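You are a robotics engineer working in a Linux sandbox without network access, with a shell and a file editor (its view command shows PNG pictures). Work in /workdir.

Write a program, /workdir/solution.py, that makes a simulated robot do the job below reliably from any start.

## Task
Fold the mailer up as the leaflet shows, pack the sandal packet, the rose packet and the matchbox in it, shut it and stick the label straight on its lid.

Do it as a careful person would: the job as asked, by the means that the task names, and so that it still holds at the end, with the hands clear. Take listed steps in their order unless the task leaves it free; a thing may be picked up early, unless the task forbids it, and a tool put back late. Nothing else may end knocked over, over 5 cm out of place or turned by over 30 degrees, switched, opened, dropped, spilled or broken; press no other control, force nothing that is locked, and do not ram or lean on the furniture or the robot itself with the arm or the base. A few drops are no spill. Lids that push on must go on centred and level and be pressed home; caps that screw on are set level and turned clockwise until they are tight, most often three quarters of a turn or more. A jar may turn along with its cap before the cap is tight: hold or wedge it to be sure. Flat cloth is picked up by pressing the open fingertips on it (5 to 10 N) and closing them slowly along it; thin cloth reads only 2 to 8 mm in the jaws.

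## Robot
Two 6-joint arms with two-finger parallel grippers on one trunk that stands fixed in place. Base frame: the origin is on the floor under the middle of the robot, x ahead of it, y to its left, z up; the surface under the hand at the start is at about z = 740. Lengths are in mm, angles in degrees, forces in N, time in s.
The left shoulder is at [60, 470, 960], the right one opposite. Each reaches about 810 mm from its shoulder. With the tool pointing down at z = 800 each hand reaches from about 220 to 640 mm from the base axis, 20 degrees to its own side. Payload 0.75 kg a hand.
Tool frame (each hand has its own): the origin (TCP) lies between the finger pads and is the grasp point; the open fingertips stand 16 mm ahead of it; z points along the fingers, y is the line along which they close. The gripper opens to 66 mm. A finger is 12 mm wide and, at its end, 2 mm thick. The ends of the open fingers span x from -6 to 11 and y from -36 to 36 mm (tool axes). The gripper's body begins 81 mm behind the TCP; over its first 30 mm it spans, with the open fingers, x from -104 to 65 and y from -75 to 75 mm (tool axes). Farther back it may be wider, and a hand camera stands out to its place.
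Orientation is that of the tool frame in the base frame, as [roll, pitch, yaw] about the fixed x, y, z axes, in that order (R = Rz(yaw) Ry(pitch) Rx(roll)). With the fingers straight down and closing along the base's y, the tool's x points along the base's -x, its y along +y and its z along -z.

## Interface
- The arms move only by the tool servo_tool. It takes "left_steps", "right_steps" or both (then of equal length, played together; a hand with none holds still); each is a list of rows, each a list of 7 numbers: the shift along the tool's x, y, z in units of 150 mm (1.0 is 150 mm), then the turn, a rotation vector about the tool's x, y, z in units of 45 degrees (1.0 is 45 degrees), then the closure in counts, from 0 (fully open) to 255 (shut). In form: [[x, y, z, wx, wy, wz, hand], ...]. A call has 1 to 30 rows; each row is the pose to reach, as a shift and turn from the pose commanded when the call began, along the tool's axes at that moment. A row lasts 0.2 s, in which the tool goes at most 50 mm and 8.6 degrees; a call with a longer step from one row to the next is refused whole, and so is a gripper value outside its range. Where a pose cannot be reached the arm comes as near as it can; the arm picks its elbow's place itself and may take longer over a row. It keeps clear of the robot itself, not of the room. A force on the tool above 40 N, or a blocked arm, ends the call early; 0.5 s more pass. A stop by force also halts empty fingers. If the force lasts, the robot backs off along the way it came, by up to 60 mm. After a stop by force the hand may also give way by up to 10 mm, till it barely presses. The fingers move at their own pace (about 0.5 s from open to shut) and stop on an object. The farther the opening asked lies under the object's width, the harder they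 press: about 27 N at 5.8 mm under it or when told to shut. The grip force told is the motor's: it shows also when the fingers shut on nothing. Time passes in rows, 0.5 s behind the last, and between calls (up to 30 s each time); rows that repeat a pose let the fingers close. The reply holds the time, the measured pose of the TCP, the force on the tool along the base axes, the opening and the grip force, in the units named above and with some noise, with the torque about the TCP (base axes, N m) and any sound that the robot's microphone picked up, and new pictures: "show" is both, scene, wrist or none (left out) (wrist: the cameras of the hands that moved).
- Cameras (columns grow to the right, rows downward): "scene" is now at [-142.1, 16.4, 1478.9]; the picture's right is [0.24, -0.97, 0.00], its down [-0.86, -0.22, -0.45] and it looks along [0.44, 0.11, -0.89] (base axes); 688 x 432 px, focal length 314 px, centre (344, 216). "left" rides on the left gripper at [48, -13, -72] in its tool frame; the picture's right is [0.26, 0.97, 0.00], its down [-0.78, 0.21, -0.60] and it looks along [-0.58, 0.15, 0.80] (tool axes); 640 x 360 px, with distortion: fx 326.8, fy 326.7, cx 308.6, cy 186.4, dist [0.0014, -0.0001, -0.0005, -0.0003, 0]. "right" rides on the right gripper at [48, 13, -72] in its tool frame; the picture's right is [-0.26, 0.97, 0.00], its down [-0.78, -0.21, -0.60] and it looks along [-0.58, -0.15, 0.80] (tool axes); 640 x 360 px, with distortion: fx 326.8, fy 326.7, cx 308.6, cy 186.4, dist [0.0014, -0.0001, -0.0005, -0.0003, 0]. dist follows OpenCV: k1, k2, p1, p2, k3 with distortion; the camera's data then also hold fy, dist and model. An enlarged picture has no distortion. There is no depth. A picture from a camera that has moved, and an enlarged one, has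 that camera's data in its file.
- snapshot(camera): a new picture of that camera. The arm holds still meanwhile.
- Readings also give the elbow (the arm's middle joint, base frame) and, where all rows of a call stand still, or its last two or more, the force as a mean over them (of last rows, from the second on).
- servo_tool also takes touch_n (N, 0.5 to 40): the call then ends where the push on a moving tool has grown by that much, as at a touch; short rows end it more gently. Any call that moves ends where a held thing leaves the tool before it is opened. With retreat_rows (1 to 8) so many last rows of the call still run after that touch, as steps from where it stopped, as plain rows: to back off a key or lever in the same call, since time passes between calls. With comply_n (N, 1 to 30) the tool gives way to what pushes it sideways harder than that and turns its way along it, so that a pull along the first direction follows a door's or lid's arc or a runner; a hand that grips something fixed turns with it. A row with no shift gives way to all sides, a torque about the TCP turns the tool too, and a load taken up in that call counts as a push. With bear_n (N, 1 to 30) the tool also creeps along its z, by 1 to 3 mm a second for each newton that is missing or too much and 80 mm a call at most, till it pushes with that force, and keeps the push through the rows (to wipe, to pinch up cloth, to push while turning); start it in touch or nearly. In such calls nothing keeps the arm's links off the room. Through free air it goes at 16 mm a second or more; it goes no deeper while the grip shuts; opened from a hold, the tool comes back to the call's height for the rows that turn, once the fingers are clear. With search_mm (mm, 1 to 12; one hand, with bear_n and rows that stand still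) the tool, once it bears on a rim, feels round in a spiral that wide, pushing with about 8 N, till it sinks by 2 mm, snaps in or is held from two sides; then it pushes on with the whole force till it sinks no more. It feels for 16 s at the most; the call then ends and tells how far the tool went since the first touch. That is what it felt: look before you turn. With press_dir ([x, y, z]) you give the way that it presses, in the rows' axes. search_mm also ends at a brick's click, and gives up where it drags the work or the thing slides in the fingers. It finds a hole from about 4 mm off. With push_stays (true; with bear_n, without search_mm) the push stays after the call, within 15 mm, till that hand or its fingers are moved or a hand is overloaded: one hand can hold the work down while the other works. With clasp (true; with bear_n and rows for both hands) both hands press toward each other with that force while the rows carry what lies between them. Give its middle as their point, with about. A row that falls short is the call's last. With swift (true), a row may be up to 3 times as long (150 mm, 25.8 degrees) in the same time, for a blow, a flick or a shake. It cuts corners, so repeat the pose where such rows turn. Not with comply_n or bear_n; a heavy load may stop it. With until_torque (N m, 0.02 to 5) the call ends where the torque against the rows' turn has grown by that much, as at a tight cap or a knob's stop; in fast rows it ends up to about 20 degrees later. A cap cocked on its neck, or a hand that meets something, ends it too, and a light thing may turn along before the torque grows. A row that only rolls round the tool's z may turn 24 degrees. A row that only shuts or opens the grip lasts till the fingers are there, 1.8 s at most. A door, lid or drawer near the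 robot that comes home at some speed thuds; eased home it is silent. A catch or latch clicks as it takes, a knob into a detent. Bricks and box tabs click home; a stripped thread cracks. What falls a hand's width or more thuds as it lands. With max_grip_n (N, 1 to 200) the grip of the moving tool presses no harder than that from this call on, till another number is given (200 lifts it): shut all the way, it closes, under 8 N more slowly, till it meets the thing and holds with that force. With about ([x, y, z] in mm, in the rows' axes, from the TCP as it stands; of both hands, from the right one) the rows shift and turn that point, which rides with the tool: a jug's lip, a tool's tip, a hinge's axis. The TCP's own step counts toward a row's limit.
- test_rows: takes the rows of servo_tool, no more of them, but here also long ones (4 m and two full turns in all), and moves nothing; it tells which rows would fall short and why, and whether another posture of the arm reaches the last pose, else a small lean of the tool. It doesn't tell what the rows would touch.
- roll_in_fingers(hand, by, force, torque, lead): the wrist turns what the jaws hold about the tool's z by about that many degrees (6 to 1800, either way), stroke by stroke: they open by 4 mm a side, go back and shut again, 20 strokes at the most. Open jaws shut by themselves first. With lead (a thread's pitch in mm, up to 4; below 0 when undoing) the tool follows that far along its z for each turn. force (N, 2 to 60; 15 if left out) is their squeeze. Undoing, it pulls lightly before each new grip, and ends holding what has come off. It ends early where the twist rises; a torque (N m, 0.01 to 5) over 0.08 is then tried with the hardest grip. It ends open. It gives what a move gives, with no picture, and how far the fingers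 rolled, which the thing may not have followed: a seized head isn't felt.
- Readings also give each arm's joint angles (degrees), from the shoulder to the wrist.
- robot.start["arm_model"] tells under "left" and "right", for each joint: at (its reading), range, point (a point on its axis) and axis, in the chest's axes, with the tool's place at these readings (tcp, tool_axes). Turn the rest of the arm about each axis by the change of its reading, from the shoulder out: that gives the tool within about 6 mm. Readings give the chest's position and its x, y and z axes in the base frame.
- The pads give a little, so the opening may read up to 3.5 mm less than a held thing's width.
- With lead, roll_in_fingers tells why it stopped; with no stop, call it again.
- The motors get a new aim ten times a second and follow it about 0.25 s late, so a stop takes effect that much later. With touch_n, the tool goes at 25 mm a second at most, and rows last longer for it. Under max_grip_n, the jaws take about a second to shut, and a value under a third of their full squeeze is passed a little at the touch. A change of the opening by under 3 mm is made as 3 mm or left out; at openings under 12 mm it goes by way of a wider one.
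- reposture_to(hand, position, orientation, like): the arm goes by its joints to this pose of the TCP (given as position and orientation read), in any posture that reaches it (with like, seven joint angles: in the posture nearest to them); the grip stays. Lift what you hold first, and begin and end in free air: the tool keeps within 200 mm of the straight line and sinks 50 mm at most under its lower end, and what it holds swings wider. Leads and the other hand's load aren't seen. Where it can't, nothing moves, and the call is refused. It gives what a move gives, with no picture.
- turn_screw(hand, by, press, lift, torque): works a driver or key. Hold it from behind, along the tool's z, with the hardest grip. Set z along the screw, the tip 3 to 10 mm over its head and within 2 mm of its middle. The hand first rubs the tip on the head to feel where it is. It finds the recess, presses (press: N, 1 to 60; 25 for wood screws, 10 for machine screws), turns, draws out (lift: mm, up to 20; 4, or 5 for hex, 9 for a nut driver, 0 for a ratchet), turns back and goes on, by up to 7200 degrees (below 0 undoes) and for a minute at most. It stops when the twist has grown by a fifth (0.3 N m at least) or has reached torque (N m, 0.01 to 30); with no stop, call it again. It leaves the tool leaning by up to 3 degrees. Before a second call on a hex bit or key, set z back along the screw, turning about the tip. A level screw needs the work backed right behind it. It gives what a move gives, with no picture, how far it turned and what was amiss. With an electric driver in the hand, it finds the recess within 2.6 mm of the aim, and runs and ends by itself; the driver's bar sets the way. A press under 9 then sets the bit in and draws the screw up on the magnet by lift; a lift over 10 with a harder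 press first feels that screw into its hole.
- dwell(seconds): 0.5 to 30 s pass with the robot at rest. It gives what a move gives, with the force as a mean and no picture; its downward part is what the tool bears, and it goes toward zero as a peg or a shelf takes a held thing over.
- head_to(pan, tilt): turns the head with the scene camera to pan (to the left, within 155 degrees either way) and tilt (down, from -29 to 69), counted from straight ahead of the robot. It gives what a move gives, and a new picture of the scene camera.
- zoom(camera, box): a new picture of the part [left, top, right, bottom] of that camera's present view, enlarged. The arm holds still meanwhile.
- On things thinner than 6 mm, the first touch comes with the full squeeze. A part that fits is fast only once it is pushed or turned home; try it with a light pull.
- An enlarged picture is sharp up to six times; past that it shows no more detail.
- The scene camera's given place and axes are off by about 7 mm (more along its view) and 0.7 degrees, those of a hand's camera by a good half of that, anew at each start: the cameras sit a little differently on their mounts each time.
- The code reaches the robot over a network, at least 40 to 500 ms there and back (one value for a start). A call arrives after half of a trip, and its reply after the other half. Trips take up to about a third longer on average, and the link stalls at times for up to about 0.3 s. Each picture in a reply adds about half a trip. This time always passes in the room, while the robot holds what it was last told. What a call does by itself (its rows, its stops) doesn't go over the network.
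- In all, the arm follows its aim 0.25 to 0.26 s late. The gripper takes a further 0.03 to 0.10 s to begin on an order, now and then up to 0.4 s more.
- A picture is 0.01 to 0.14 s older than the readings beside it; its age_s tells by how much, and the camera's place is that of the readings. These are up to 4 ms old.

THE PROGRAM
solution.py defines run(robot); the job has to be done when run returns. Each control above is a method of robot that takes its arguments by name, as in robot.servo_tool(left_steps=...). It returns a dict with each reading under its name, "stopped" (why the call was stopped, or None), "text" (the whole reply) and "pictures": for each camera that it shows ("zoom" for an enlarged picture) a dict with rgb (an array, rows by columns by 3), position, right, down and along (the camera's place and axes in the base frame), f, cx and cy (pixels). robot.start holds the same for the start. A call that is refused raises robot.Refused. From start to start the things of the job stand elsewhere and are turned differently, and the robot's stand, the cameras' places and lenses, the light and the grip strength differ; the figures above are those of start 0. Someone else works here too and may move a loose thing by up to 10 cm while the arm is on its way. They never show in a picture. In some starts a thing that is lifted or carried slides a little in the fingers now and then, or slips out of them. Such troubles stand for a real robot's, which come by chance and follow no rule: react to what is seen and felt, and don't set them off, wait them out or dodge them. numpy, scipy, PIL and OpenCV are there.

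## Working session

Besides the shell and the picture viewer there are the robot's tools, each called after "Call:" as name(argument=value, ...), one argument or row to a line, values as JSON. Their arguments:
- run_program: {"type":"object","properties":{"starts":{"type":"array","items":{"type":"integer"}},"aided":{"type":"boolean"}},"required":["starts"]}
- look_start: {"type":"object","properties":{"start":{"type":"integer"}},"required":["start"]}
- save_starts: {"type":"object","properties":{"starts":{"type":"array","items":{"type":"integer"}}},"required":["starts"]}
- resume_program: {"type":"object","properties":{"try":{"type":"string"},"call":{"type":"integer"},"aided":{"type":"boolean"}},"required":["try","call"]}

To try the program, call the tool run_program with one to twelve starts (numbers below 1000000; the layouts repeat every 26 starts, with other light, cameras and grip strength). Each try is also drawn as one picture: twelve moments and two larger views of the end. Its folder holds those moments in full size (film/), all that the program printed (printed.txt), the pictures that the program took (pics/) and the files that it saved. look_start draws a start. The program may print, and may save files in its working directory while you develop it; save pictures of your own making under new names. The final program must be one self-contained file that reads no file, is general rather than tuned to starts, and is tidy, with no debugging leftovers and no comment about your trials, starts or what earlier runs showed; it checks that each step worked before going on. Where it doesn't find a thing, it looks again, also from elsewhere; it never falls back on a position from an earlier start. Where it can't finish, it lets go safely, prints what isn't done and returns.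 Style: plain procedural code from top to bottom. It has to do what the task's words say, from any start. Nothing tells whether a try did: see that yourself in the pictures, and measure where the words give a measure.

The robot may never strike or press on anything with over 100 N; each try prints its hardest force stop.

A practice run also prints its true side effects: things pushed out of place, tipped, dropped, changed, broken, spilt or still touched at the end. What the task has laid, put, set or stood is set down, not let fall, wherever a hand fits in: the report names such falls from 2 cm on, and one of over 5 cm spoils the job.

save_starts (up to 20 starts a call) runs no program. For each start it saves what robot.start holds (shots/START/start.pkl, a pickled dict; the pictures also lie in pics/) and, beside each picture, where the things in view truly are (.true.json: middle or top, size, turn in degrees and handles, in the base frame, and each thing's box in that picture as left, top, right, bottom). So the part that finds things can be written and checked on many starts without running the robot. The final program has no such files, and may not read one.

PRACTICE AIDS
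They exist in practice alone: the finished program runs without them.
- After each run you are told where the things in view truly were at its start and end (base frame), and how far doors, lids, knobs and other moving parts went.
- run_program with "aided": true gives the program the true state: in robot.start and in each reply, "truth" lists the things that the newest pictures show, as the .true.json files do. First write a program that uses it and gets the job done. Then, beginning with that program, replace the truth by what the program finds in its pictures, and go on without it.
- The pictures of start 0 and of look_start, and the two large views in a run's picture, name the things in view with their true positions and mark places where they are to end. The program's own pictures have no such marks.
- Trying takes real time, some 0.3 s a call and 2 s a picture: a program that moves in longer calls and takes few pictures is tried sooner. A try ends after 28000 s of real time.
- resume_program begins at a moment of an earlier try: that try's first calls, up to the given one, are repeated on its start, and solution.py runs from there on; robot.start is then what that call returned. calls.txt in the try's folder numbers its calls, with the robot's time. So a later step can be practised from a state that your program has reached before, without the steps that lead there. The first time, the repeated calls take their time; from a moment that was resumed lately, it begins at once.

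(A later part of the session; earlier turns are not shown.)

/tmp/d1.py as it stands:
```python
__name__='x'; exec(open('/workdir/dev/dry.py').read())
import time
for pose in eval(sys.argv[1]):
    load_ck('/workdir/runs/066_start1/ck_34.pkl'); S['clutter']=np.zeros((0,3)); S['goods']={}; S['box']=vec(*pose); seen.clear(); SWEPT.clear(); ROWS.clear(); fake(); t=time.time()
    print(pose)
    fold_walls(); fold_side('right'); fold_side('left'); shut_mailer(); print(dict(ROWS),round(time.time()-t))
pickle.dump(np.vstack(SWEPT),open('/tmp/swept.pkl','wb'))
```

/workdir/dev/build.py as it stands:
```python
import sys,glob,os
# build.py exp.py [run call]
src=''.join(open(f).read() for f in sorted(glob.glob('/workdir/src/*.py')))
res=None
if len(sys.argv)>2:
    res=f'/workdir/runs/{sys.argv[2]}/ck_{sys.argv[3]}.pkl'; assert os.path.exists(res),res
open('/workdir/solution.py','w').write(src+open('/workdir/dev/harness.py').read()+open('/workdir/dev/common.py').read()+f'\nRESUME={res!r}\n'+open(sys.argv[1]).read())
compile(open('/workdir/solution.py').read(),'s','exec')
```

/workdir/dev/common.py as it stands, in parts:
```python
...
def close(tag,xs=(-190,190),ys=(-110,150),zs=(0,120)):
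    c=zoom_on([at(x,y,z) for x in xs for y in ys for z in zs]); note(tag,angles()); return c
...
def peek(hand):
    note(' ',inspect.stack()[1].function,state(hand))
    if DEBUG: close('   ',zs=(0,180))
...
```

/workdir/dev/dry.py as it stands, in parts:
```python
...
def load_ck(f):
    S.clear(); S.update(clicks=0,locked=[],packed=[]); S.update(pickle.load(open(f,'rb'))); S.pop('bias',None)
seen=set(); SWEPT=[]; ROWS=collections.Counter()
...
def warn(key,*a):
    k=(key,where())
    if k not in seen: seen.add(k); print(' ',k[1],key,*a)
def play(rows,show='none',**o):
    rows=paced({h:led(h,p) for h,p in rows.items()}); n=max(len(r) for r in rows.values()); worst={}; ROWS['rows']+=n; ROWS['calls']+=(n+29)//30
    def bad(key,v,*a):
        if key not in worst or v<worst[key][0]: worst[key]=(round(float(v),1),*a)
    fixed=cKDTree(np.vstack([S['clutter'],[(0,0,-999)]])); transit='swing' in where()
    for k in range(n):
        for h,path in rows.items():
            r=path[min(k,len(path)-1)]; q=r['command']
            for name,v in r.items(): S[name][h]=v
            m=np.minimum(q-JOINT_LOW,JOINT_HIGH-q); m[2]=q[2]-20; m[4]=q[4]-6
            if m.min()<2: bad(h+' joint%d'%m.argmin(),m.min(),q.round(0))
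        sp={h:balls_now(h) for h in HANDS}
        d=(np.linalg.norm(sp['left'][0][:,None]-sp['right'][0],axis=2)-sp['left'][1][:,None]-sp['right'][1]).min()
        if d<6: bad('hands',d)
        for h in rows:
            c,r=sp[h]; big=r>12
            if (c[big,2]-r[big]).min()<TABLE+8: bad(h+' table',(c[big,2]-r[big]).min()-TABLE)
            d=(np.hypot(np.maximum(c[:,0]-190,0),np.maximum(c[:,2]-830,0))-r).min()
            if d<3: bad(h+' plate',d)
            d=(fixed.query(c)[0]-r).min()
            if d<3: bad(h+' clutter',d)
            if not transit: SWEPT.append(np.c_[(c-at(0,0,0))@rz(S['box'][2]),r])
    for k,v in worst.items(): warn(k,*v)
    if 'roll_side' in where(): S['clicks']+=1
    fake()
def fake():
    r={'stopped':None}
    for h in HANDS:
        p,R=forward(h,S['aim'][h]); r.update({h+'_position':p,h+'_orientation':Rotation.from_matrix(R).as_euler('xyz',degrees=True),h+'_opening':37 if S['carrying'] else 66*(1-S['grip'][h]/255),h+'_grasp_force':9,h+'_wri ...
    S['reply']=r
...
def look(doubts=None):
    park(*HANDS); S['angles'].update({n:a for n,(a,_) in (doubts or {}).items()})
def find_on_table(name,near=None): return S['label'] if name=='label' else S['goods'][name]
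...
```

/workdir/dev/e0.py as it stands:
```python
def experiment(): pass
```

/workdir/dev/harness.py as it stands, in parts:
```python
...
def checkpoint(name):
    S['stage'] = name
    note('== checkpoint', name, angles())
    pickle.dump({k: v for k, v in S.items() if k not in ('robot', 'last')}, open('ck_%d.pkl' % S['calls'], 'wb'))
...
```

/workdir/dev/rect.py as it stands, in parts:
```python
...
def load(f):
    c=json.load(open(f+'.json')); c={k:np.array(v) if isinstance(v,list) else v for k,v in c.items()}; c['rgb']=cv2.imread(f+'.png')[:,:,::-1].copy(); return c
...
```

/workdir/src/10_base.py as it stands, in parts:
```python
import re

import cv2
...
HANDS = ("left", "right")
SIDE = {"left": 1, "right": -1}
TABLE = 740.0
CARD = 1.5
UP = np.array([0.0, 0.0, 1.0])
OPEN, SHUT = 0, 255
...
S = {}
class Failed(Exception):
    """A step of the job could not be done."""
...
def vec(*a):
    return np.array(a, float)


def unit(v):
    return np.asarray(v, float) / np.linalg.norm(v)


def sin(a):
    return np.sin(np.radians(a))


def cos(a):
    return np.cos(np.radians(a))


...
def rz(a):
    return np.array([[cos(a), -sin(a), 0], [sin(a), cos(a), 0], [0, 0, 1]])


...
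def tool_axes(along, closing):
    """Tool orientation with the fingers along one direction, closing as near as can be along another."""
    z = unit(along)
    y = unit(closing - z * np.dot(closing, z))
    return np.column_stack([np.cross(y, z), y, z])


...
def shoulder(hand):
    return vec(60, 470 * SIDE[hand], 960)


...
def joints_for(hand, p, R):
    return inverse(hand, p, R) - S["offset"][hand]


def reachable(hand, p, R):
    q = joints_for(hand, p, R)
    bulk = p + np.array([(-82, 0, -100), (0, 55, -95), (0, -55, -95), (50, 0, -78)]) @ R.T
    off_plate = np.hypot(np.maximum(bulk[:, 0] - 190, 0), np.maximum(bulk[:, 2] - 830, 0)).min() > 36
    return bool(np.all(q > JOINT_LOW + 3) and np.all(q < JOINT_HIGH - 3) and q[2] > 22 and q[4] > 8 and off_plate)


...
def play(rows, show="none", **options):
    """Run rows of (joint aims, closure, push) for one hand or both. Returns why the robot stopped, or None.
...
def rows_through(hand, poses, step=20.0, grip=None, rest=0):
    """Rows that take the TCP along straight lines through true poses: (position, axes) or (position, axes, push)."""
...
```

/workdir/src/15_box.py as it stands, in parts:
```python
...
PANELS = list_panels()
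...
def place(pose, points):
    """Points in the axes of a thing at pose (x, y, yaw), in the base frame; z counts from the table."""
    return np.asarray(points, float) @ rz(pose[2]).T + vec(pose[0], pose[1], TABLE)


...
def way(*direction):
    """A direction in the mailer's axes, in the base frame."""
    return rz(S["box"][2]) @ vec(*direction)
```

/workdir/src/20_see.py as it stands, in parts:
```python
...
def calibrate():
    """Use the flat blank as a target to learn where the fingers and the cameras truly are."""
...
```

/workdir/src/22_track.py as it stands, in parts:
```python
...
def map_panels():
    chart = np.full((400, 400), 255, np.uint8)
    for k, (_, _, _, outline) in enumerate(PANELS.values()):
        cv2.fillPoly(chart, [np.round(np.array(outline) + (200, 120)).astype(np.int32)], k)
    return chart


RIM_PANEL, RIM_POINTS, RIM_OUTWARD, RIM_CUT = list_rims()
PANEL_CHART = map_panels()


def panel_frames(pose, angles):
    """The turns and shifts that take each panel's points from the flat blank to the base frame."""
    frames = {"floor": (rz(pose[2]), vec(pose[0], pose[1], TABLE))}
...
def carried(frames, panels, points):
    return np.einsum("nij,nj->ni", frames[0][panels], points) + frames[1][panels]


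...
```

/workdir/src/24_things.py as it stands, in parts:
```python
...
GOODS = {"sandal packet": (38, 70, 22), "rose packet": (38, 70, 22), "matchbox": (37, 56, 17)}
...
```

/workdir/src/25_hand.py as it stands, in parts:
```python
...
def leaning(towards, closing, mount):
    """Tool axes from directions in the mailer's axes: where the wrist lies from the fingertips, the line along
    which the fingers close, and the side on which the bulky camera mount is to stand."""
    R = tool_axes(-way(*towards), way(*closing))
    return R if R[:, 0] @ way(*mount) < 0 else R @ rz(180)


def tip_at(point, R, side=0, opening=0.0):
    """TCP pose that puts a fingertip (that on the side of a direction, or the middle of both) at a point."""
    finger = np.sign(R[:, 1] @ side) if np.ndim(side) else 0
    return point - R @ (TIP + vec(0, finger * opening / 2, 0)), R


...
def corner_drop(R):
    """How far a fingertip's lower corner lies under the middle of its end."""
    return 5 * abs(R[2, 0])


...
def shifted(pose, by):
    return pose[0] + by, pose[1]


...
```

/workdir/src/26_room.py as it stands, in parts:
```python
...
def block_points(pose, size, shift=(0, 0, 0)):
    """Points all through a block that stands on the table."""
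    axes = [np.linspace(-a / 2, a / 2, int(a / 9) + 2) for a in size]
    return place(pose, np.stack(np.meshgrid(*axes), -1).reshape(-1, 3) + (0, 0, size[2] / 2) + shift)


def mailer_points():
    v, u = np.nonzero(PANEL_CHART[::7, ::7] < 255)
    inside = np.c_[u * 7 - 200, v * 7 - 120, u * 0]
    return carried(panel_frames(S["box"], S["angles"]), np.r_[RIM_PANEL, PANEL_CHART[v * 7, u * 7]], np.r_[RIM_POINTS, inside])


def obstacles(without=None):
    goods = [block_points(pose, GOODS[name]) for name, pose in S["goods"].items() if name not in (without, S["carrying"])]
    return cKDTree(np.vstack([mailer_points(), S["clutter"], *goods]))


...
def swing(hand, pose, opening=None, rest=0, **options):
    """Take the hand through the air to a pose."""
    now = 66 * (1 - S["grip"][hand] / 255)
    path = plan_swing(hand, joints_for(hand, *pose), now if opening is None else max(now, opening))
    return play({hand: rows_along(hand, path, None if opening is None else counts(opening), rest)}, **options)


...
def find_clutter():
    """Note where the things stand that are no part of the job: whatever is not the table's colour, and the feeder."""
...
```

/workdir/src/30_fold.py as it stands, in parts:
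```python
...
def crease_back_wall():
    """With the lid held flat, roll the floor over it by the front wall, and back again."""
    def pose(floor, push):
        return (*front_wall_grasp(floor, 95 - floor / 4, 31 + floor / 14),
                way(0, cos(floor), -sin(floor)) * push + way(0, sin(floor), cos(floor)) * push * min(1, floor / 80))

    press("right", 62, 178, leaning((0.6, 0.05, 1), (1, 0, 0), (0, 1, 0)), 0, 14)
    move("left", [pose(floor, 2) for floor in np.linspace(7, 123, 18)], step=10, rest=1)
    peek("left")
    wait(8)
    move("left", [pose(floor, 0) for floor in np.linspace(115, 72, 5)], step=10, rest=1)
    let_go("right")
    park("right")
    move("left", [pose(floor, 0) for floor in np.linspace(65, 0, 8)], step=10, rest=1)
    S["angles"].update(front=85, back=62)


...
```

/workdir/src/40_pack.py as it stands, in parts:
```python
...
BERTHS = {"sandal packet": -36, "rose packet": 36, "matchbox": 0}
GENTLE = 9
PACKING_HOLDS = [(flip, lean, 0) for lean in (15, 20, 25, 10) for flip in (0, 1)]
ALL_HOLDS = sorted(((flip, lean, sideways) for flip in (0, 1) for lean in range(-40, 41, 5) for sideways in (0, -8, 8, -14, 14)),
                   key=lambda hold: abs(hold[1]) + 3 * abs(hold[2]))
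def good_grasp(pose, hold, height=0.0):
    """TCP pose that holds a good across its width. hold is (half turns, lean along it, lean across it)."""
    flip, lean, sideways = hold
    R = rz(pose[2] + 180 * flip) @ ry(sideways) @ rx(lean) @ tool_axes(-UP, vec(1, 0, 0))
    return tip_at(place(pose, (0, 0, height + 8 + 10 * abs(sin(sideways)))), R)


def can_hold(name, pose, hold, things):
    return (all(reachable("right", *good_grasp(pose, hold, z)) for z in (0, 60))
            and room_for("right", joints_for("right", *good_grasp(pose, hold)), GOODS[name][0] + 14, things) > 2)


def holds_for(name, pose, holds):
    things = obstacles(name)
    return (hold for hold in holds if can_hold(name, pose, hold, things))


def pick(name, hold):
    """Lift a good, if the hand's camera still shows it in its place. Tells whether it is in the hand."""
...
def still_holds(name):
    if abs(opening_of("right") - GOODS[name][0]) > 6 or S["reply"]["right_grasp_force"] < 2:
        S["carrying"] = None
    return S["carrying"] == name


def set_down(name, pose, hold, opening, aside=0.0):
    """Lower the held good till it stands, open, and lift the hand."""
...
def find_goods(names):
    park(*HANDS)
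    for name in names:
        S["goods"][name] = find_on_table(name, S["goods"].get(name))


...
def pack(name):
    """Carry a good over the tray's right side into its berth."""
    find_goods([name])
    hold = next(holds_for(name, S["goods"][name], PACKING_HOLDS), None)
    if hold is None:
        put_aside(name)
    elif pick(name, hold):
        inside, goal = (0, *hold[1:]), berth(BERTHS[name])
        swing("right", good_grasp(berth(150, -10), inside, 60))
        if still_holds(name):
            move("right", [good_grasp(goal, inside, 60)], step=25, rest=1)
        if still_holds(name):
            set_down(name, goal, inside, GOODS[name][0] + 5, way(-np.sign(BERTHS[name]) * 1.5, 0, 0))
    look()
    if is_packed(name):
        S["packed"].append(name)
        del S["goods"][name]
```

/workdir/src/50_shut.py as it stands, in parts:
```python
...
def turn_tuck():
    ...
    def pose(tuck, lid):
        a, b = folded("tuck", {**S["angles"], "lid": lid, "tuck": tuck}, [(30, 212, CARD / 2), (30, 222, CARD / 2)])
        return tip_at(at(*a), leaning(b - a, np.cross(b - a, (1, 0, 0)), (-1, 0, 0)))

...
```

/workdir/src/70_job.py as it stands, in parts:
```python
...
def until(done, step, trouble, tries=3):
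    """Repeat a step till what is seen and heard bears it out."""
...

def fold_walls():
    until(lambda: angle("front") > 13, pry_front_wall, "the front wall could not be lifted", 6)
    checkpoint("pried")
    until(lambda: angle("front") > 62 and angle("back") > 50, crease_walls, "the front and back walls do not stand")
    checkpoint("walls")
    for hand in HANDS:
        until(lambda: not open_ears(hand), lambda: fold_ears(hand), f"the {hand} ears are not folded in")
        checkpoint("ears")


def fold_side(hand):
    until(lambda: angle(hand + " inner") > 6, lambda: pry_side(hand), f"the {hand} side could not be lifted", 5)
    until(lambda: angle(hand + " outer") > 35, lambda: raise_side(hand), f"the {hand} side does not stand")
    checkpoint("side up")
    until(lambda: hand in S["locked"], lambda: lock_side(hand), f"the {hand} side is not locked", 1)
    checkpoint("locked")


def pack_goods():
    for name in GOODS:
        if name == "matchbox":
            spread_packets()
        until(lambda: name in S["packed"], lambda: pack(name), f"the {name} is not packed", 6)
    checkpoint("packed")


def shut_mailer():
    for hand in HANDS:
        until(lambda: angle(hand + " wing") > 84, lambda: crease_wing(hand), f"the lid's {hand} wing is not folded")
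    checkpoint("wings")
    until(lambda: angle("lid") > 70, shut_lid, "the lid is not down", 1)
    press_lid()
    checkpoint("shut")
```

```bash
cd /workdir && cat > src/45_room.py <<'E'


# ---------------------------------------------------------------- setting out the work

# Balls (x, y, z, radius) that the hands sweep on either side of the blank while they fold it.
HAND_ROOM = [(223, -81, 84, 14), (258, -38, 88, 22), (237, -32, 60, 20), (223, -29, 40, 14), (206, -25, 14, 9),
             (223, 40, 83, 14), (150, -80, 30, 18), (150, 82, 30, 18), (150, 30, 30, 18), (163, 184, 63, 22)]


def work_room(pose, things):
    """How far the things keep from the blank at that pose and from the hands that fold it."""
    balls = np.array([(s * x, y, z, r) for s in (1, -1) for x, y, z, r in HAND_ROOM] + [(x, y, 0, 0) for x, y, _ in FLAT])
    return (things.query(place(pose, balls[:, :3]), distance_upper_bound=80)[0] - balls[:, 3]).min()


def choose_work_pose():
    """A pose for the mailer in which both arms reach all of it, clear of the clutter."""
    things, best = cKDTree(S["clutter"]), vec(352, -12, -90)
    poses = [vec(x, y, yaw) for x in (346, 352, 358) for y in range(-44, 13, 4) for yaw in (-94, -90, -86)]
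    return max(poses, key=lambda pose: min(15, work_room(pose, things)) - np.linalg.norm((pose - best) * (2, 1, 4)) / 20)


def poses_along(route):
    return np.vstack([np.linspace(a, b, 2 + int(np.linalg.norm((b - a) * (1, 1, 4)) / 12)) for a, b in zip(route, route[1:])])


def plan_route():
    """Poses through which the flat blank can slide to its work pose without touching the clutter or the robot."""
    start, goal = S["box"], S["work"]
    things = cKDTree(np.vstack([S["clutter"], [(185, y, TABLE) for y in range(-300, 300, 8)]]))
    turns = sorted((goal[:2] + (x, y) for x in range(-30, 46, 15) for y in range(-75, 46, 15)), key=lambda p: np.linalg.norm(p - goal[:2]))
    routes = [[start, goal]] + [[start, vec(*p, start[2]), vec(*p, goal[2]), goal] for p in turns]

    def spare(route):
        gaps = np.array([things.query(place(pose, RIM_POINTS), distance_upper_bound=30)[0].min() for pose in poses_along(route)])
        steps = np.arange(len(gaps))
        return min(0, (gaps - np.minimum(14, np.minimum(gaps[0] + steps, gaps[-1] + steps[::-1]) - 4)).min())

    return routes[0] if spare(routes[0]) == 0 else max(routes, key=spare)


def free_of_work(name, pose, margin):
    """Whether a good at that pose is out of the way of the mailer's route and of the hands that fold it."""
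    points = block_points(pose, GOODS[name])
    return S["swept"].query(points, distance_upper_bound=margin)[0].min() >= margin and work_room(S["work"], cKDTree(points)) >= margin


def free_spots(name):
    """Poses on the table where a good is out of the way and can be picked up again for packing."""
    things, corner = obstacles(name), vec(600, -290)
    poses = [vec(x, y, yaw) for x in range(280, 611, 15) for y in range(-380, -140, 15) for yaw in (0, -30, -60, -90, 30)]
    for pose in sorted(poses, key=lambda pose: np.linalg.norm(pose[:2] - corner) + abs(pose[2] + 60) / 4):
        if (things.query(block_points(pose, vec(*GOODS[name]) + (30, 0, 0)), distance_upper_bound=20)[0].min() > 11
                and free_of_work(name, pose, 18) and any(can_hold(name, pose, hold, things) for hold in PACKING_HOLDS)):
            yield pose


def put_aside(name):
    """Move a good to a free spot. Tells whether it could be reached."""
    things = obstacles(name)
    holds = list(itertools.islice(holds_for(name, S["goods"][name], ALL_HOLDS), 8))
    moves = ((spot + (0, 0, half), hold) for spot in free_spots(name) for hold in holds for half in (0, 180)
             if can_hold(name, spot + (0, 0, half), hold, things))
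    spot, hold = next(moves, (None, None)) if holds else (None, None)
    note("aside", name, S["goods"][name], hold, spot)
    if hold is not None and pick(name, hold):
        swing("right", good_grasp(spot, hold, 32))
        if still_holds(name):
            set_down(name, spot, hold, GOODS[name][0] + 10)
    if hold is not None:
        find_goods([name])
    return hold is not None


def goods_in_the_way():
    return [name for name, pose in S["goods"].items() if not free_of_work(name, pose, 8)]


def clear_the_way():
    """Move one good that is in the way; if none of them can be reached, one of the others."""
    names = sorted(S["goods"], key=lambda name: (name not in goods_in_the_way(), S["goods"][name][0] < 480, S["goods"][name][1]))
    if not any(put_aside(name) for name in names):
        raise Failed("the goods that lie in the way cannot be reached")


def pressing_axes(hand, points):
    """Axes for a closed hand that presses on the card at all these points, as upright as the arm's reach allows."""
    inward = unit((shoulder(hand) - points[0]) * (1, 1, 0))
    for lean in np.arange(0, 0.9, 0.05):
        R = tool_axes(-UP - inward * lean - vec(0.1, 0.15 * SIDE[hand], 0) * (-1, 1, 1), vec(1, 0, 0))
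        R = R @ rz(180 * (R[1, 0] * SIDE[hand] > 0))
        if all(reachable(hand, *tip_at(p + UP * z, R)) for p in points for z in (0, 60)):
            return R
    raise Failed("the blank is out of reach")


def slide_blank(goal):
    """Press on the flat blank with both hands and slide it to a pose."""
    start, poses = S["box"], np.linspace(S["box"], goal, 9)
    middle = np.clip(rz(poses[4, 2]).T @ (vec(345, 0, 0) - poses[4] * (1, 1, 0)), (-60, -20, 0), (60, 30, 0))
    tracks = {hand: [place(pose, middle + rz(poses[4, 2]).T @ vec(0, 66 * SIDE[hand], CARD)) for pose in poses] for hand in HANDS}
    axes = {hand: pressing_axes(hand, tracks[hand]) for hand in HANDS}
    stops = {hand: [tip_at(p + UP * corner_drop(axes[hand]), axes[hand]) for p in tracks[hand]] for hand in HANDS}
    for hand in HANDS:
        swing(hand, shifted(stops[hand][0], UP * 55), 0, max_grip_n=200)
    play({hand: rows_through(hand, [shifted(stops[hand][0], UP * 8)], rest=2) for hand in HANDS})
    play({hand: rows_through(hand, [stops[hand][0], (*stops[hand][0], -UP * 4)], 4, rest=1) for hand in HANDS})
    count = 4 + int(max(np.linalg.norm(track[-1] - track[0]) for track in tracks.values()) / 9)
    rows = {hand: [] for hand in HANDS}
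    for hand, track in tracks.items():
        for t in np.r_[np.linspace(0, 8, count), 8]:
            k = min(int(t), 7)
            p = stops[hand][k][0] + (track[k + 1] - track[k]) * (t - k)
            rows[hand].append((joints_for(hand, p, axes[hand]), SHUT, unit(track[k + 1] - track[k] + 1e-6) * 1.6 - UP * 4))
    play(rows)
    peek("left"); peek("right")
    play({hand: rows_through(hand, [stops[hand][-1], shifted(stops[hand][-1], UP * 8)], 4) for hand in HANDS})
    play({hand: rows_through(hand, [shifted(stops[hand][-1], UP * 55)]) for hand in HANDS})
    S["box"] = goal
    look()
    note("slid", start, goal, S["box"] - goal)


def off_work_pose():
    return np.linalg.norm((S["box"] - S["work"]) * (1, 1, 3))


def set_out():
    """Clear the goods off the blank and out of its way, and slide it to where both hands can work on it."""
    S["work"] = choose_work_pose()
    for _ in range(5):
        route = plan_route()
        note("route", *route, work_room(S["work"], cKDTree(S["clutter"])))
        S["swept"] = cKDTree(np.vstack([place(pose, FLAT) for pose in poses_along(route)]))
        until(lambda: not goods_in_the_way(), clear_the_way, "the goods could not be cleared away", 8)
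        if off_work_pose() < 12:
            return
        for a, b in zip(route, route[1:]):
            parts = 1 + int(abs(b[2] - a[2]) / 40)
            for pose in np.linspace(a, b, parts + 1)[1:]:
                if np.linalg.norm((pose - S["box"]) * (1, 1, 3)) > 8:
                    slide_blank(pose)
        find_goods(GOODS)
    raise Failed("the blank could not be brought to the work pose")
E
python3 - <<'E'
s=open('/workdir/src/26_room.py').read()
old=s[s.index('def mailer_points'):s.index('def obstacles')]
s=s.replace(old,'''def mailer_points():
    return carried(panel_frames(S["box"], S["angles"]), FLAT_PANEL, FLAT)


''')
open('/workdir/src/26_room.py','w').write(s)
s=open('/workdir/src/22_track.py').read()
s=s.replace('''PANEL_CHART = map_panels()
''','''PANEL_CHART = map_panels()
GRID = np.argwhere(PANEL_CHART[::7, ::7] < 255) * 7
FLAT_PANEL = np.r_[RIM_PANEL, PANEL_CHART[GRID[:, 0], GRID[:, 1]]]
FLAT = np.r_[RIM_POINTS, np.c_[GRID[:, ::-1] - (200, 120), np.zeros(len(GRID))]]
''')
open('/workdir/src/22_track.py','w').write(s)
s=open('/workdir/src/10_base.py').read()
s=s.replace('import re\n','import itertools\nimport re\n')
open('/workdir/src/10_base.py','w').write(s)
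E
cat > dev/d2.py <<'E'
# dry setting-out and packing on the 26 layouts
__name__='x'; exec(open('/workdir/dev/dry.py').read())
import time
L=pickle.load(open('/workdir/dev/layouts.pkl','rb'))
def tp(t): return vec(*t['centre'][:2],t['yaw'])
def note(*a):
    if 'tight' in str(a[0]): warn(a[0],*a[1:])
    if a[0] in('aside','route') and len(sys.argv)>2: print('   ',*a)
def layout(k):
    load_ck('/workdir/runs/066_start1/ck_34.pkl'); T=L[k]; seen.clear(); ROWS.clear(); fake()
    S['box']=tp(T['mailer']); S['label']=tp(T['label']); S['goods']={n:tp(T[n]) for n in GOODS}
    far=np.vstack([mailer_points()]+[block_points(p,GOODS[n]) for n,p in S['goods'].items()]); far=max(605,far[far[:,1]>-200,0].max()+10)
    py=T['green pot']['centre'][1] if 'green pot' in T else -360 ; px=T['green pot']['centre'][0] if 'green pot' in T else 330
    S['clutter']=np.vstack([block_points(S['label'],(120,118,75),(0,42,0)),block_points(S['label'],(60,24,1),(0,-28,75)),block_points(vec(px,py-70,0),(50,195,46)),block_points(vec(px+185,py-40,0),(165,90,46)),block_points(vec(far+20,40,0),(40,440,46))])
res={}
for k in eval(sys.argv[1]):
    layout(k); t=time.time(); print(k)
    try:
        set_out(); res[k]=(dict(S['goods']),S['work'],S['clutter'])
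        print('   work',S['work'],round(work_room(S['work'],cKDTree(S['clutter']))),dict(ROWS),round(time.time()-t))
        S['angles'].update({n:90. for n in PANELS if n not in('lid','tuck','left wing','right wing')})
        pack_goods()
    except Failed as e: print('   FAILED',e)
E
python3 dev/build.py dev/e0.py && timeout 550 python3 dev/d2.py "range(26)"
```

```text
0
  pick<put_aside<<genexpr><clear_the_way<set_out right table -8.0
  set_down<put_aside<<genexpr><clear_the_way<set_out right table -2.0
   work [352. -12. -90.] 16 {'rows': 261, 'calls': 31} 1
  pick<pack<pack_goods right table -12.0
  set_down<pack<pack_goods right table -6.0
  pick<put_aside<pack<pack_goods right table -10.8
  swing<put_aside<pack<pack_goods right table 7.4
  set_down<put_aside<pack<pack_goods right table -4.8
  pick<pack<pack_goods right clutter 1.4
1
  pick<put_aside<<genexpr><clear_the_way<set_out right table -6.0
  set_down<put_aside<<genexpr><clear_the_way<set_out right table 0.0
   work [352. -12. -90.] 15 {'rows': 155, 'calls': 20} 1
  pick<pack<pack_goods right table -12.0
  set_down<pack<pack_goods right table -6.0
2
  pick<put_aside<<genexpr><clear_the_way<set_out right table -6.0
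  set_down<put_aside<<genexpr><clear_the_way<set_out right table 0.0
   work [352. -20. -90.] 17 {'rows': 261, 'calls': 31} 2
  pick<pack<pack_goods right table -12.0
  set_down<pack<pack_goods right table -6.0
  pick<put_aside<pack<pack_goods right table -3.7
  set_down<put_aside<pack<pack_goods right table 2.3
3
  pick<put_aside<<genexpr><clear_the_way<set_out right table -6.0
  set_down<put_aside<<genexpr><clear_the_way<set_out right table 0.0
   work [352. -12. -90.] 19 {'rows': 257, 'calls': 31} 2
  pick<pack<pack_goods right table -12.0
  set_down<pack<pack_goods right table -6.0
4
  pick<put_aside<<genexpr><clear_the_way<set_out right table -6.0
  set_down<put_aside<<genexpr><clear_the_way<set_out right table 0.0
   work [352. -32. -90.] 15 {'rows': 248, 'calls': 31} 1
  pick<pack<pack_goods right table -12.0
  set_down<pack<pack_goods right table -6.0
  pick<put_aside<pack<pack_goods right table -4.6
  set_down<put_aside<pack<pack_goods right table 1.4
5
  pick<put_aside<<genexpr><clear_the_way<set_out right table -10.8
  set_down<put_aside<<genexpr><clear_the_way<set_out right table -4.8
   work [352. -12. -90.] 19 {'rows': 271, 'calls': 31} 2
  pick<pack<pack_goods right table -12.0
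  set_down<pack<pack_goods right table -6.0
6
  pick<put_aside<<genexpr><clear_the_way<set_out right table -6.0
  set_down<put_aside<<genexpr><clear_the_way<set_out right table 0.0
   FAILED the goods could not be cleared away
7
  pick<put_aside<<genexpr><clear_the_way<set_out right table -6.0
  set_down<put_aside<<genexpr><clear_the_way<set_out right table 0.0
   work [352. -12. -90.] 36 {'rows': 257, 'calls': 31} 1
  pick<pack<pack_goods right table -12.0
  set_down<pack<pack_goods right table -6.0
   FAILED the rose packet is not packed
8
  pick<put_aside<<genexpr><clear_the_way<set_out right table -6.0
  set_down<put_aside<<genexpr><clear_the_way<set_out right table 0.0
   work [352. -36. -90.] 16 {'rows': 281, 'calls': 32} 1
  pick<pack<pack_goods right table -12.0
  set_down<pack<pack_goods right table -6.0
9
  pick<put_aside<<genexpr><clear_the_way<set_out right table -6.0
  set_down<put_aside<<genexpr><clear_the_way<set_out right table 0.0
   FAILED the goods could not be cleared away
10
  pick<put_aside<<genexpr><clear_the_way<set_out right table -6.0
  set_down<put_aside<<genexpr><clear_the_way<set_out right table 0.0
   work [346. -12. -90.] 17 {'rows': 257, 'calls': 31} 1
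  pick<pack<pack_goods right table -12.0
  set_down<pack<pack_goods right table -6.0
11
  pick<put_aside<<genexpr><clear_the_way<set_out right table -6.0
  set_down<put_aside<<genexpr><clear_the_way<set_out right table 0.0
   work [346. -12. -90.] 18 {'rows': 177, 'calls': 20} 1
  pick<pack<pack_goods right table -12.0
  set_down<pack<pack_goods right table -6.0
12
  pick<put_aside<<genexpr><clear_the_way<set_out right table -12.0
  set_down<put_aside<<genexpr><clear_the_way<set_out right table -6.0
   work [346. -44. -86.] 10 {'rows': 308, 'calls': 32} 1
  pick<pack<pack_goods right table -12.0
  set_down<pack<pack_goods right table -6.0
13
   work [346. -12. -90.] 18 {'rows': 87, 'calls': 9} 1
  pick<pack<pack_goods right table -12.0
  set_down<pack<pack_goods right table -6.0
  pick<put_aside<pack<pack_goods right table -12.2
  set_down<put_aside<pack<pack_goods right table -6.2
14
  pick<put_aside<<genexpr><clear_the_way<set_out right table -3.7
  set_down<put_aside<<genexpr><clear_the_way<set_out right table 2.3
   work [352. -12. -90.] 18 {'rows': 262, 'calls': 31} 2
  pick<pack<pack_goods right table -12.0
  set_down<pack<pack_goods right table -6.0
15
  pick<put_aside<<genexpr><clear_the_way<set_out right table -6.0
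  set_down<put_aside<<genexpr><clear_the_way<set_out right table 0.0
   work [352. -28. -90.] 17 {'rows': 155, 'calls': 20} 1
  pick<pack<pack_goods right table -10.0
  set_down<pack<pack_goods right table -4.0
  pick<put_aside<pack<pack_goods right clutter 1.3
  pick<put_aside<pack<pack_goods right table -16.8
  set_down<put_aside<pack<pack_goods right table -10.8
16
  pick<put_aside<<genexpr><clear_the_way<set_out right table -8.0
  set_down<put_aside<<genexpr><clear_the_way<set_out right table -2.0
   work [346. -12. -90.] 19 {'rows': 248, 'calls': 31} 1
  pick<pack<pack_goods right table -12.0
  set_down<pack<pack_goods right table -6.0
17
  pick<put_aside<<genexpr><clear_the_way<set_out right table -6.0
  set_down<put_aside<<genexpr><clear_the_way<set_out right table 0.0
   work [352. -32. -94.] 16 {'rows': 194, 'calls': 20} 1
  pick<pack<pack_goods right table -12.0
  set_down<pack<pack_goods right table -6.0
18
   work [352. -12. -90.] 24 {'rows': 86, 'calls': 9} 1
  pick<put_aside<pack<pack_goods right table -3.7
  set_down<put_aside<pack<pack_goods right table 2.3
  pick<pack<pack_goods right table -12.0
  set_down<pack<pack_goods right table -6.0
19
  pick<put_aside<<genexpr><clear_the_way<set_out right table -6.0
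  set_down<put_aside<<genexpr><clear_the_way<set_out right table 0.0
   work [346. -12. -90.] 18 {'rows': 260, 'calls': 31} 1
  pick<pack<pack_goods right table -12.0
  set_down<pack<pack_goods right table -6.0
20
  pick<put_aside<<genexpr><clear_the_way<set_out right table -6.0
  set_down<put_aside<<genexpr><clear_the_way<set_out right table 0.0
   work [352. -20. -90.] 16 {'rows': 253, 'calls': 31} 1
  pick<pack<pack_goods right table -12.0
  set_down<pack<pack_goods right table -6.0
21
  pick<put_aside<<genexpr><clear_the_way<set_out right table -7.5
  set_down<put_aside<<genexpr><clear_the_way<set_out right table -1.5
   work [352. -12. -90.] 32 {'rows': 166, 'calls': 20} 1
  pick<pack<pack_goods right table -12.0
  set_down<pack<pack_goods right table -6.0
22
  pick<put_aside<<genexpr><clear_the_way<set_out right table -6.0
  set_down<put_aside<<genexpr><clear_the_way<set_out right table 0.0
   work [352. -12. -90.] 17 {'rows': 182, 'calls': 20} 1
  pick<pack<pack_goods right table -12.0
  set_down<pack<pack_goods right table -6.0
  pick<put_aside<pack<pack_goods right table -4.6
  set_down<put_aside<pack<pack_goods right table 1.4
23
   work [346. -16. -86.] 15 {'rows': 85, 'calls': 9} 1
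  pick<pack<pack_goods right table -12.0
  set_down<pack<pack_goods right table -6.0
24
  pick<put_aside<<genexpr><clear_the_way<set_out right table -6.0
  set_down<put_aside<<genexpr><clear_the_way<set_out right table 0.0
   work [352. -12. -90.] 27 {'rows': 169, 'calls': 20} 1
  pick<pack<pack_goods right table -12.0
  set_down<pack<pack_goods right table -6.0
   FAILED the matchbox is not packed
25
  pick<put_aside<<genexpr><clear_the_way<set_out right table -6.0
  set_down<put_aside<<genexpr><clear_the_way<set_out right table 0.0
   work [346. -32. -86.] 15 {'rows': 274, 'calls': 31} 1
  pick<pack<pack_goods right table -12.0
  set_down<pack<pack_goods right table -6.0
```

```bash
cd /workdir && sed -i 's/c,r=sp\[h\]; big=r>12/c,r=sp[h]; big=(r>12)\&(r!=24)/' dev/dry.py && timeout 550 python3 dev/d2.py "[6,7,9,24]" v | cut -c1-170
```

```text
6
    route [382.  90.  20.] [352.   3.  20.] [352.   3. -90.] [352. -12. -90.] 29.257182784109027
    aside sandal packet [494. -81. 177.] (0, 0, 0) [ 595. -290.  120.]
    aside matchbox [ 570.   10. -131.] None None
    aside sandal packet [ 595. -290.  120.] (0, 0, 0) [ 595. -290.  120.]
    aside matchbox [ 570.   10. -131.] None None
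    aside sandal packet [ 595. -290.  120.] (0, 0, 0) [ 595. -290.  120.]
    aside matchbox [ 570.   10. -131.] None None
    aside sandal packet [ 595. -290.  120.] (0, 0, 0) [ 595. -290.  120.]
    aside matchbox [ 570.   10. -131.] None None
    aside sandal packet [ 595. -290.  120.] (0, 0, 0) [ 595. -290.  120.]
    aside matchbox [ 570.   10. -131.] None None
    aside sandal packet [ 595. -290.  120.] (0, 0, 0) [ 595. -290.  120.]
    aside matchbox [ 570.   10. -131.] None None
    aside sandal packet [ 595. -290.  120.] (0, 0, 0) [ 595. -290.  120.]
    aside matchbox [ 570.   10. -131.] None None
    aside sandal packet [ 595. -290.  120.] (0, 0, 0) [ 595. -290.  120.]
   FAILED the goods could not be cleared away
7
    route [ 372.   41. -100.] [352. -12. -90.] 35.83306672848675
    aside rose packet [ 542. -129.  152.] (1, 0, 0) [ 595. -290.  -60.]
    aside matchbox [ 354. -236.    0.] (0, 0, 0) [ 580. -230.   30.]
    route [352. -12. -90.] [352. -12. -90.] 35.83306672848675
   work [352. -12. -90.] 36 {'rows': 257, 'calls': 31} 1
    aside rose packet [ 595. -290.  -60.] None None
    aside rose packet [ 595. -290.  -60.] None None
    aside rose packet [ 595. -290.  -60.] None None
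    aside rose packet [ 595. -290.  -60.] None None
    aside rose packet [ 595. -290.  -60.] None None
    aside rose packet [ 595. -290.  -60.] None None
   FAILED the rose packet is not packed
9
    route [399. 142. -82.] [346.  12. -94.] -1.0829852841112384
    aside sandal packet [ 310. -178. -123.] None None
    aside matchbox [ 427. -143.  -55.] (1, 0, 0) [ 475. -200.  -60.]
    aside sandal packet [ 310. -178. -123.] None None
    aside rose packet [ 558. -181. -111.] (0, -5, 0) [ 595. -200.  150.]
    aside sandal packet [ 310. -178. -123.] None None
    aside rose packet [ 595. -200.  150.] (0, -5, 0) [ 595. -200.  150.]
    aside sandal packet [ 310. -178. -123.] None None
    aside rose packet [ 595. -200.  150.] (0, -5, 0) [ 595. -200.  150.]
    aside sandal packet [ 310. -178. -123.] None None
    aside rose packet [ 595. -200.  150.] (0, -5, 0) [ 595. -200.  150.]
    aside sandal packet [ 310. -178. -123.] None None
    aside rose packet [ 595. -200.  150.] (0, -5, 0) [ 595. -200.  150.]
    aside sandal packet [ 310. -178. -123.] None None
    aside rose packet [ 595. -200.  150.] (0, -5, 0) [ 595. -200.  150.]
    aside sandal packet [ 310. -178. -123.] None None
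    aside rose packet [ 595. -200.  150.] (0, -5, 0) [ 595. -200.  150.]
   FAILED the goods could not be cleared away
24
    route [ 342.   25. -106.] [352. -12. -90.] 26.9923555066942
    aside sandal packet [ 346. -201.    8.] (0, 0, 0) [ 595. -290.  120.]
    route [352. -12. -90.] [352. -12. -90.] 26.9923555066942
   work [352. -12. -90.] 27 {'rows': 169, 'calls': 20} 1
    aside matchbox [ 591. -184. -176.] None None
    aside matchbox [ 591. -184. -176.] None None
    aside matchbox [ 591. -184. -176.] None None
    aside matchbox [ 591. -184. -176.] None None
    aside matchbox [ 591. -184. -176.] None None
    aside matchbox [ 591. -184. -176.] None None
   FAILED the matchbox is not packed
```

```bash
cd /workdir && python3 - <<'E'
s=open('src/45_room.py').read()
s=s.replace("for y in range(-44, 13, 4)","for y in range(-44, 37, 4)")
s=s.replace('''        if (things.query(block_points(pose, vec(*GOODS[name]) + (30, 0, 0)), distance_upper_bound=20)[0].min() > 11
                and free_of_work''','''        if (gap(things, name, pose) > 22 and free_of_work''').replace('''and free_of_work(name, pose, 18) and any(''','''and free_of_work(name, pose, 18)
                and any(''')
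s=s.replace('''    points = block_points(pose, GOODS[name])
    return S["swept"].query(points, distance_upper_bound=margin)[0].min() >= margin and work_room(S["work"], cKDTree(points)) >= margin
''','''    return gap(S["swept"], name, pose) > margin and work_room(S["work"], cKDTree(block_points(pose, GOODS[name]))) > margin
''')
s=s.replace('''def free_of_work(''','''def gap(things, name, pose):
    return min(30, things.query(block_points(pose, GOODS[name]), distance_upper_bound=30)[0].min())


def free_of_work(''')
old=s[s.index('def put_aside'):s.index('def slide_blank')]
new='''def pressing_axes(hand, points):
    """Axes for a closed hand that presses at all these points, as upright as the arm's reach allows; or None."""
    inward = unit((shoulder(hand) - points[0]) * (1, 1, 0))
    for lean in np.arange(0.15, 0.95, 0.05):
        R = tool_axes(-UP - inward * lean, np.cross(UP, inward) * (1 if lean < 0.45 else -1))
        if all(reachable(hand, *tip_at(p + UP * z, R)) for p in points for z in (0, 60)):
            return R
    return None


def slide(tracks, force):
    """Press with closed fingertips and take them along tracks of points, one track for each hand."""
    axes = {hand: pressing_axes(hand, track) for hand, track in tracks.items()}
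    if any(R is None for R in axes.values()):
        raise Failed("a thing lies out of reach")
    stops = {hand: [tip_at(p + UP * corner_drop(axes[hand]), axes[hand]) for p in track] for hand, track in tracks.items()}
    for hand in tracks:
        swing(hand, shifted(stops[hand][0], UP * 55), 0, max_grip_n=200)
    play({hand: rows_through(hand, [shifted(stops[hand][0], UP * 8)], rest=2) for hand in tracks})
    play({hand: rows_through(hand, [stops[hand][0], (*stops[hand][0], -UP * force)], 4, rest=1) for hand in tracks})
    play({hand: [(joints_for(hand, *b), SHUT, (unit(b[0] - a[0] + 1e-6) * 0.4 - UP) * force) for a, b in zip(path, path[1:])]
          for hand, path in stops.items()})
    play({hand: [(S["aim"][hand], SHUT, S["push"][hand])] * 2 + rows_through(hand, [path[-1], shifted(path[-1], UP * 8)], 4)
          for hand, path in stops.items()})
    play({hand: rows_through(hand, [shifted(path[-1], UP * 55)]) for hand, path in stops.items()})


def draw_out(name):
    """Slide a good that cannot be picked up where it lies to where it can. Tells whether there was a way."""
    pose, things, mailer = S["goods"][name], obstacles(name, mailer=False), cKDTree(mailer_points())
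    everything, top = obstacles(name), (0, 0, GOODS[name][2])
    for length, bearing in itertools.product((30, 50, 75, 100, 130), range(-240, -59, 15)):
        poses = np.linspace(pose, pose + vec(cos(bearing), sin(bearing), 0) * length, 3 + length // 8)
        if (all(gap(tree, name, p) >= min(8, gap(tree, name, pose) - 2) for tree in (things, mailer) for p in poses)
                and all(any(can_hold(name, p, hold, everything) for hold in ALL_HOLDS[::3]) for p in poses[-2:])):
            note("draw out", name, pose, poses[-1])
            slide({"right": [place(p, top) for p in poses]}, 3)
            S["goods"][name] = poses[-1]
            return True
    return False


def put_aside(name):
    """Move a good to a free spot, or at least to where it can be picked up. Tells whether there was a way."""
    things = obstacles(name)
    holds = list(itertools.islice(holds_for(name, S["goods"][name], ALL_HOLDS), 10))
    moves = ((spot + (0, 0, half), hold) for spot in free_spots(name) for hold in holds for half in (0, 180)
             if can_hold(name, spot + (0, 0, half), hold, things))
    spot, hold = next(moves, (None, None)) if holds else (None, None)
    note("aside", name, S["goods"][name], hold, spot)
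    if hold is None and (holds or not draw_out(name)):
        return False
    if hold is not None and pick(name, hold):
        swing("right", good_grasp(spot, hold, 32))
        if still_holds(name):
            set_down(name, spot, hold, GOODS[name][0] + 10)
    find_goods([name])
    return True


def goods_in_the_way():
    return [name for name, pose in S["goods"].items() if not free_of_work(name, pose, 8)]


def clear_the_way():
    """Move one good that is in the way; if none of them can be moved yet, one of the others."""
    names = sorted(S["goods"], key=lambda name: (name not in goods_in_the_way(), S["goods"][name][0] < 480, S["goods"][name][1]))
    if not any(put_aside(name) for name in names):
        raise Failed("the goods that lie in the way cannot be moved")


'''
s=s.replace(old,new)
old=s[s.index('def slide_blank'):s.index('def off_work_pose')]
new='''def slide_blank(goal):
    """Slide the flat blank to a pose with both hands."""
    start = S["box"]
    poses = np.linspace(start, goal, 4 + int(np.linalg.norm((goal - start) * (1, 1, 1.5)) / 8))
    half = (start + goal) / 2
    middle = np.clip(rz(half[2]).T @ (vec(345, 0, 0) - half * (1, 1, 0)), (-60, -20, 0), (60, 30, 0))
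    slide({hand: [place(pose, middle + rz(half[2]).T @ vec(0, 70 * SIDE[hand], CARD)) for pose in poses] for hand in HANDS}, 4)
    S["box"] = goal
    look()
    note("slid", start, goal, S["box"] - goal)


'''
s=s.replace(old,new)
open('src/45_room.py','w').write(s)
s=open('src/26_room.py').read()
s=s.replace('def obstacles(without=None):','def obstacles(without=None, mailer=True):').replace('''np.vstack([mailer_points(), S["clutter"], *goods])''','''np.vstack([S["clutter"], *goods] + [mailer_points()] * mailer)''')
open('src/26_room.py','w').write(s)
s=open('src/50_shut.py').read()
s=s.replace('leaning(b - a, np.cross(b - a, (1, 0, 0)), (-1, 0, 0))','leaning(b - a + (2, 0, 0), np.cross(b - a, (1, 0, 0)), (-1, 0, 0))')
open('src/50_shut.py','w').write(s)
s=open('src/30_fold.py').read()
s=s.replace('leaning((0.6, 0.05, 1), (1, 0, 0), (0, 1, 0)), 0, 14)','leaning((0.6, -0.05, 1), (1, 0, 0), (0, 1, 0)), 0, 14)')
open('src/30_fold.py','w').write(s)
E
python3 dev/build.py dev/e0.py && python3 /tmp/d1.py "[(346,-44,-86),(358,36,-90),(346,36,-94),(346,24,-86)]"; timeout 550 python3 dev/d2.py "range(26)" | grep -v "work \[" | tr '\n' ' ' | cut -c1-3000
```

```text
(346, -44, -86)
  pry<pry_front_wall<fold_walls left plate 2.5
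  raise_front_wall<crease_walls<fold_walls left plate -3.1
  raise_side<fold_side left joint4 0.0 [-54.  25. 124. -38.   6. -19.]
  let_go<lower_lid<shut_lid<shut_mailer left joint2 -0.4 [-64.  62.  20.  -3. 107.  18.]
{'rows': 2233, 'calls': 211} 2
(358, 36, -90)
  press<crease_back_wall<crease_walls<fold_walls right joint1 1.9 [35. 66. 49. 30. 53. 21.]
{'rows': 2232, 'calls': 211} 2
(346, 36, -94)
  raise_side<fold_side right joint4 1.5 [ 51.  24. 125.  47.   7.  10.]
{'rows': 2234, 'calls': 211} 2
(346, 24, -86)
  pry<pry_front_wall<fold_walls left plate 2.5
  raise_front_wall<crease_walls<fold_walls left plate -3.1
  press<crease_back_wall<crease_walls<fold_walls right joint1 1.9 [35. 66. 49. 31. 55. 17.]
  raise_side<fold_side left joint4 1.1 [-45.  20. 135. -89.   7.  40.]
{'rows': 2225, 'calls': 211} 2
0 1 2 3 4 5 6 7 8   pick<pack<pack_goods right clutter 1.7 9    FAILED the goods could not be cleared away 10 11 12 13 14 15   pick<put_aside<pack<pack_goods right clutter 1.3 16 17 18 19 20 21 22 23 24 25 
```

```bash
cd /workdir && sed -i 's/for x in (346, 352, 358) for y in range(-44, 37, 4) for yaw in (-94, -90, -86)/for x in (349, 352, 358) for y in range(-44, 37, 4) for yaw in (-93, -90, -87)/' src/45_room.py && python3 dev/build.py dev/e0.py && timeout 550 python3 dev/d2.py "[9]" v | cut -c1-170 | head -8; python3 -c "
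import pickle
L=pickle.load(open('dev/layouts.pkl','rb'))
print([(k,L[k]['green pot']['centre'][:2]) for k in L if 'green pot' in L[k]])"
```

```text
9
    route [399. 142. -82.] [352.  36. -93.] 16.403169363076394
    aside sandal packet [ 310. -178. -123.] None None
    aside matchbox [ 427. -143.  -55.] (1, 0, 0) [ 460. -200.  -60.]
    aside sandal packet [ 310. -178. -123.] None None
    aside rose packet [ 558. -181. -111.] (0, -5, 0) [ 595. -200.   90.]
    aside sandal packet [ 310. -178. -123.] None None
    aside rose packet [ 595. -200.   90.] (0, -5, 0) [ 595. -200.   90.]
[(0, [330.0, -310.0]), (3, [280.0, -310.0]), (4, [330.0, -360.0]), (5, [280.0, -310.0]), (8, [330.0, -360.0]), (9, [330.0, -260.0]), (11, [280.0, -360.0]), (13, [330.0, -360.0]), (14, [380.0, -260.0]), (15, [330.0, -360.0]), (18, [380.0, -310.0]), (20, [330.0, -360.0]), (21, [330.0, -360.0]), (22, [330.0, -360.0]), (23, [330.0, -360.0])]
```

```bash
cd /workdir && sed -i 's/for y in range(-380, -140, 15)/for y in range(-380, -90, 15)/' src/45_room.py && python3 dev/build.py dev/e0.py && timeout 550 python3 dev/d2.py "[9,14]" v | cut -c1-170 | head -16
```

```text
9
    route [399. 142. -82.] [352.  36. -93.] 16.403169363076394
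    aside sandal packet [ 310. -178. -123.] None None
    aside matchbox [ 427. -143.  -55.] (1, 0, 0) [ 460. -200.  -60.]
    aside sandal packet [ 310. -178. -123.] None None
    aside rose packet [ 558. -181. -111.] (0, -5, 0) [ 595. -200.   90.]
    aside sandal packet [ 310. -178. -123.] (0, -10, 0) [ 580. -140.   90.]
    route [352.  36. -93.] [352.  36. -93.] 16.403169363076394
   work [352.  36. -93.] 16 {'rows': 355, 'calls': 42} 3
  set_down<pack<pack_goods right joint1 0.7 [  66.   67.   34.  -14.   76. -105.]
14
    route [415. 103. -64.] [352. -12. -90.] 17.716126502427414
    aside sandal packet [ 559.  -76. -147.] (0, 0, 14) [ 535. -200.   90.]
    aside rose packet [ 451. -138.   48.] (0, 0, 0) [ 295. -290.  -30.]
    route [352. -12. -90.] [352. -12. -90.] 17.716126502427414
   work [352. -12. -90.] 18 {'rows': 267, 'calls': 31} 2
```

```bash
cd /workdir && python3 - <<'E'
s=open('src/40_pack.py').read()
s=s.replace('''PACKING_HOLDS = [(flip, lean, 0) for lean in (15, 20, 25, 10) for flip in (0, 1)]
''','')
s=s.replace('''def can_hold(''','''def packing_holds(name):
    """The holds with which a good can be set into its berth: leaning away from the upright lid."""
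    goal = vec(*place(S["work"], (BERTHS[name] - 4, 8, 0))[:2], S["work"][2])
    return [(flip, lean, 0) for lean in (15, 20, 25, 10) for flip in (0, 1) if reachable("right", *good_grasp(goal, (0, lean, 0)))]


def can_hold(''').replace('S["goods"][name], PACKING_HOLDS)','S["goods"][name], packing_holds(name))')
open('src/40_pack.py','w').write(s)
s=open('src/45_room.py').read()
s=s.replace('for hold in PACKING_HOLDS)','for hold in packing_holds(name))')
open('src/45_room.py','w').write(s)
s=open('src/70_job.py').read()
s=s.replace('''def fold_walls():''','''def survey_table():
    calibrate()
    look()
    S["label"] = find_on_table("label")
    find_goods(GOODS)
    find_clutter()
    checkpoint("seen")


def fold_walls():''')
open('src/70_job.py','w').write(s)
E
cat > dev/e31.py <<'E'
def experiment():
    try:
        survey_table(); set_out(); checkpoint('set'); fold_walls(); fold_side('right'); fold_side('left'); pack_goods(); shut_mailer()
    finally:
        close('end',zs=(0,180)); S['robot'].head_to(pan=150,tilt=0)
E
python3 dev/build.py dev/e31.py && timeout 550 python3 dev/d2.py "[9,14]" | cut -c1-170 | head -16
```

```text
9
   FAILED the goods could not be cleared away
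14
   work [352. -12. -90.] 18 {'rows': 267, 'calls': 31} 2
```

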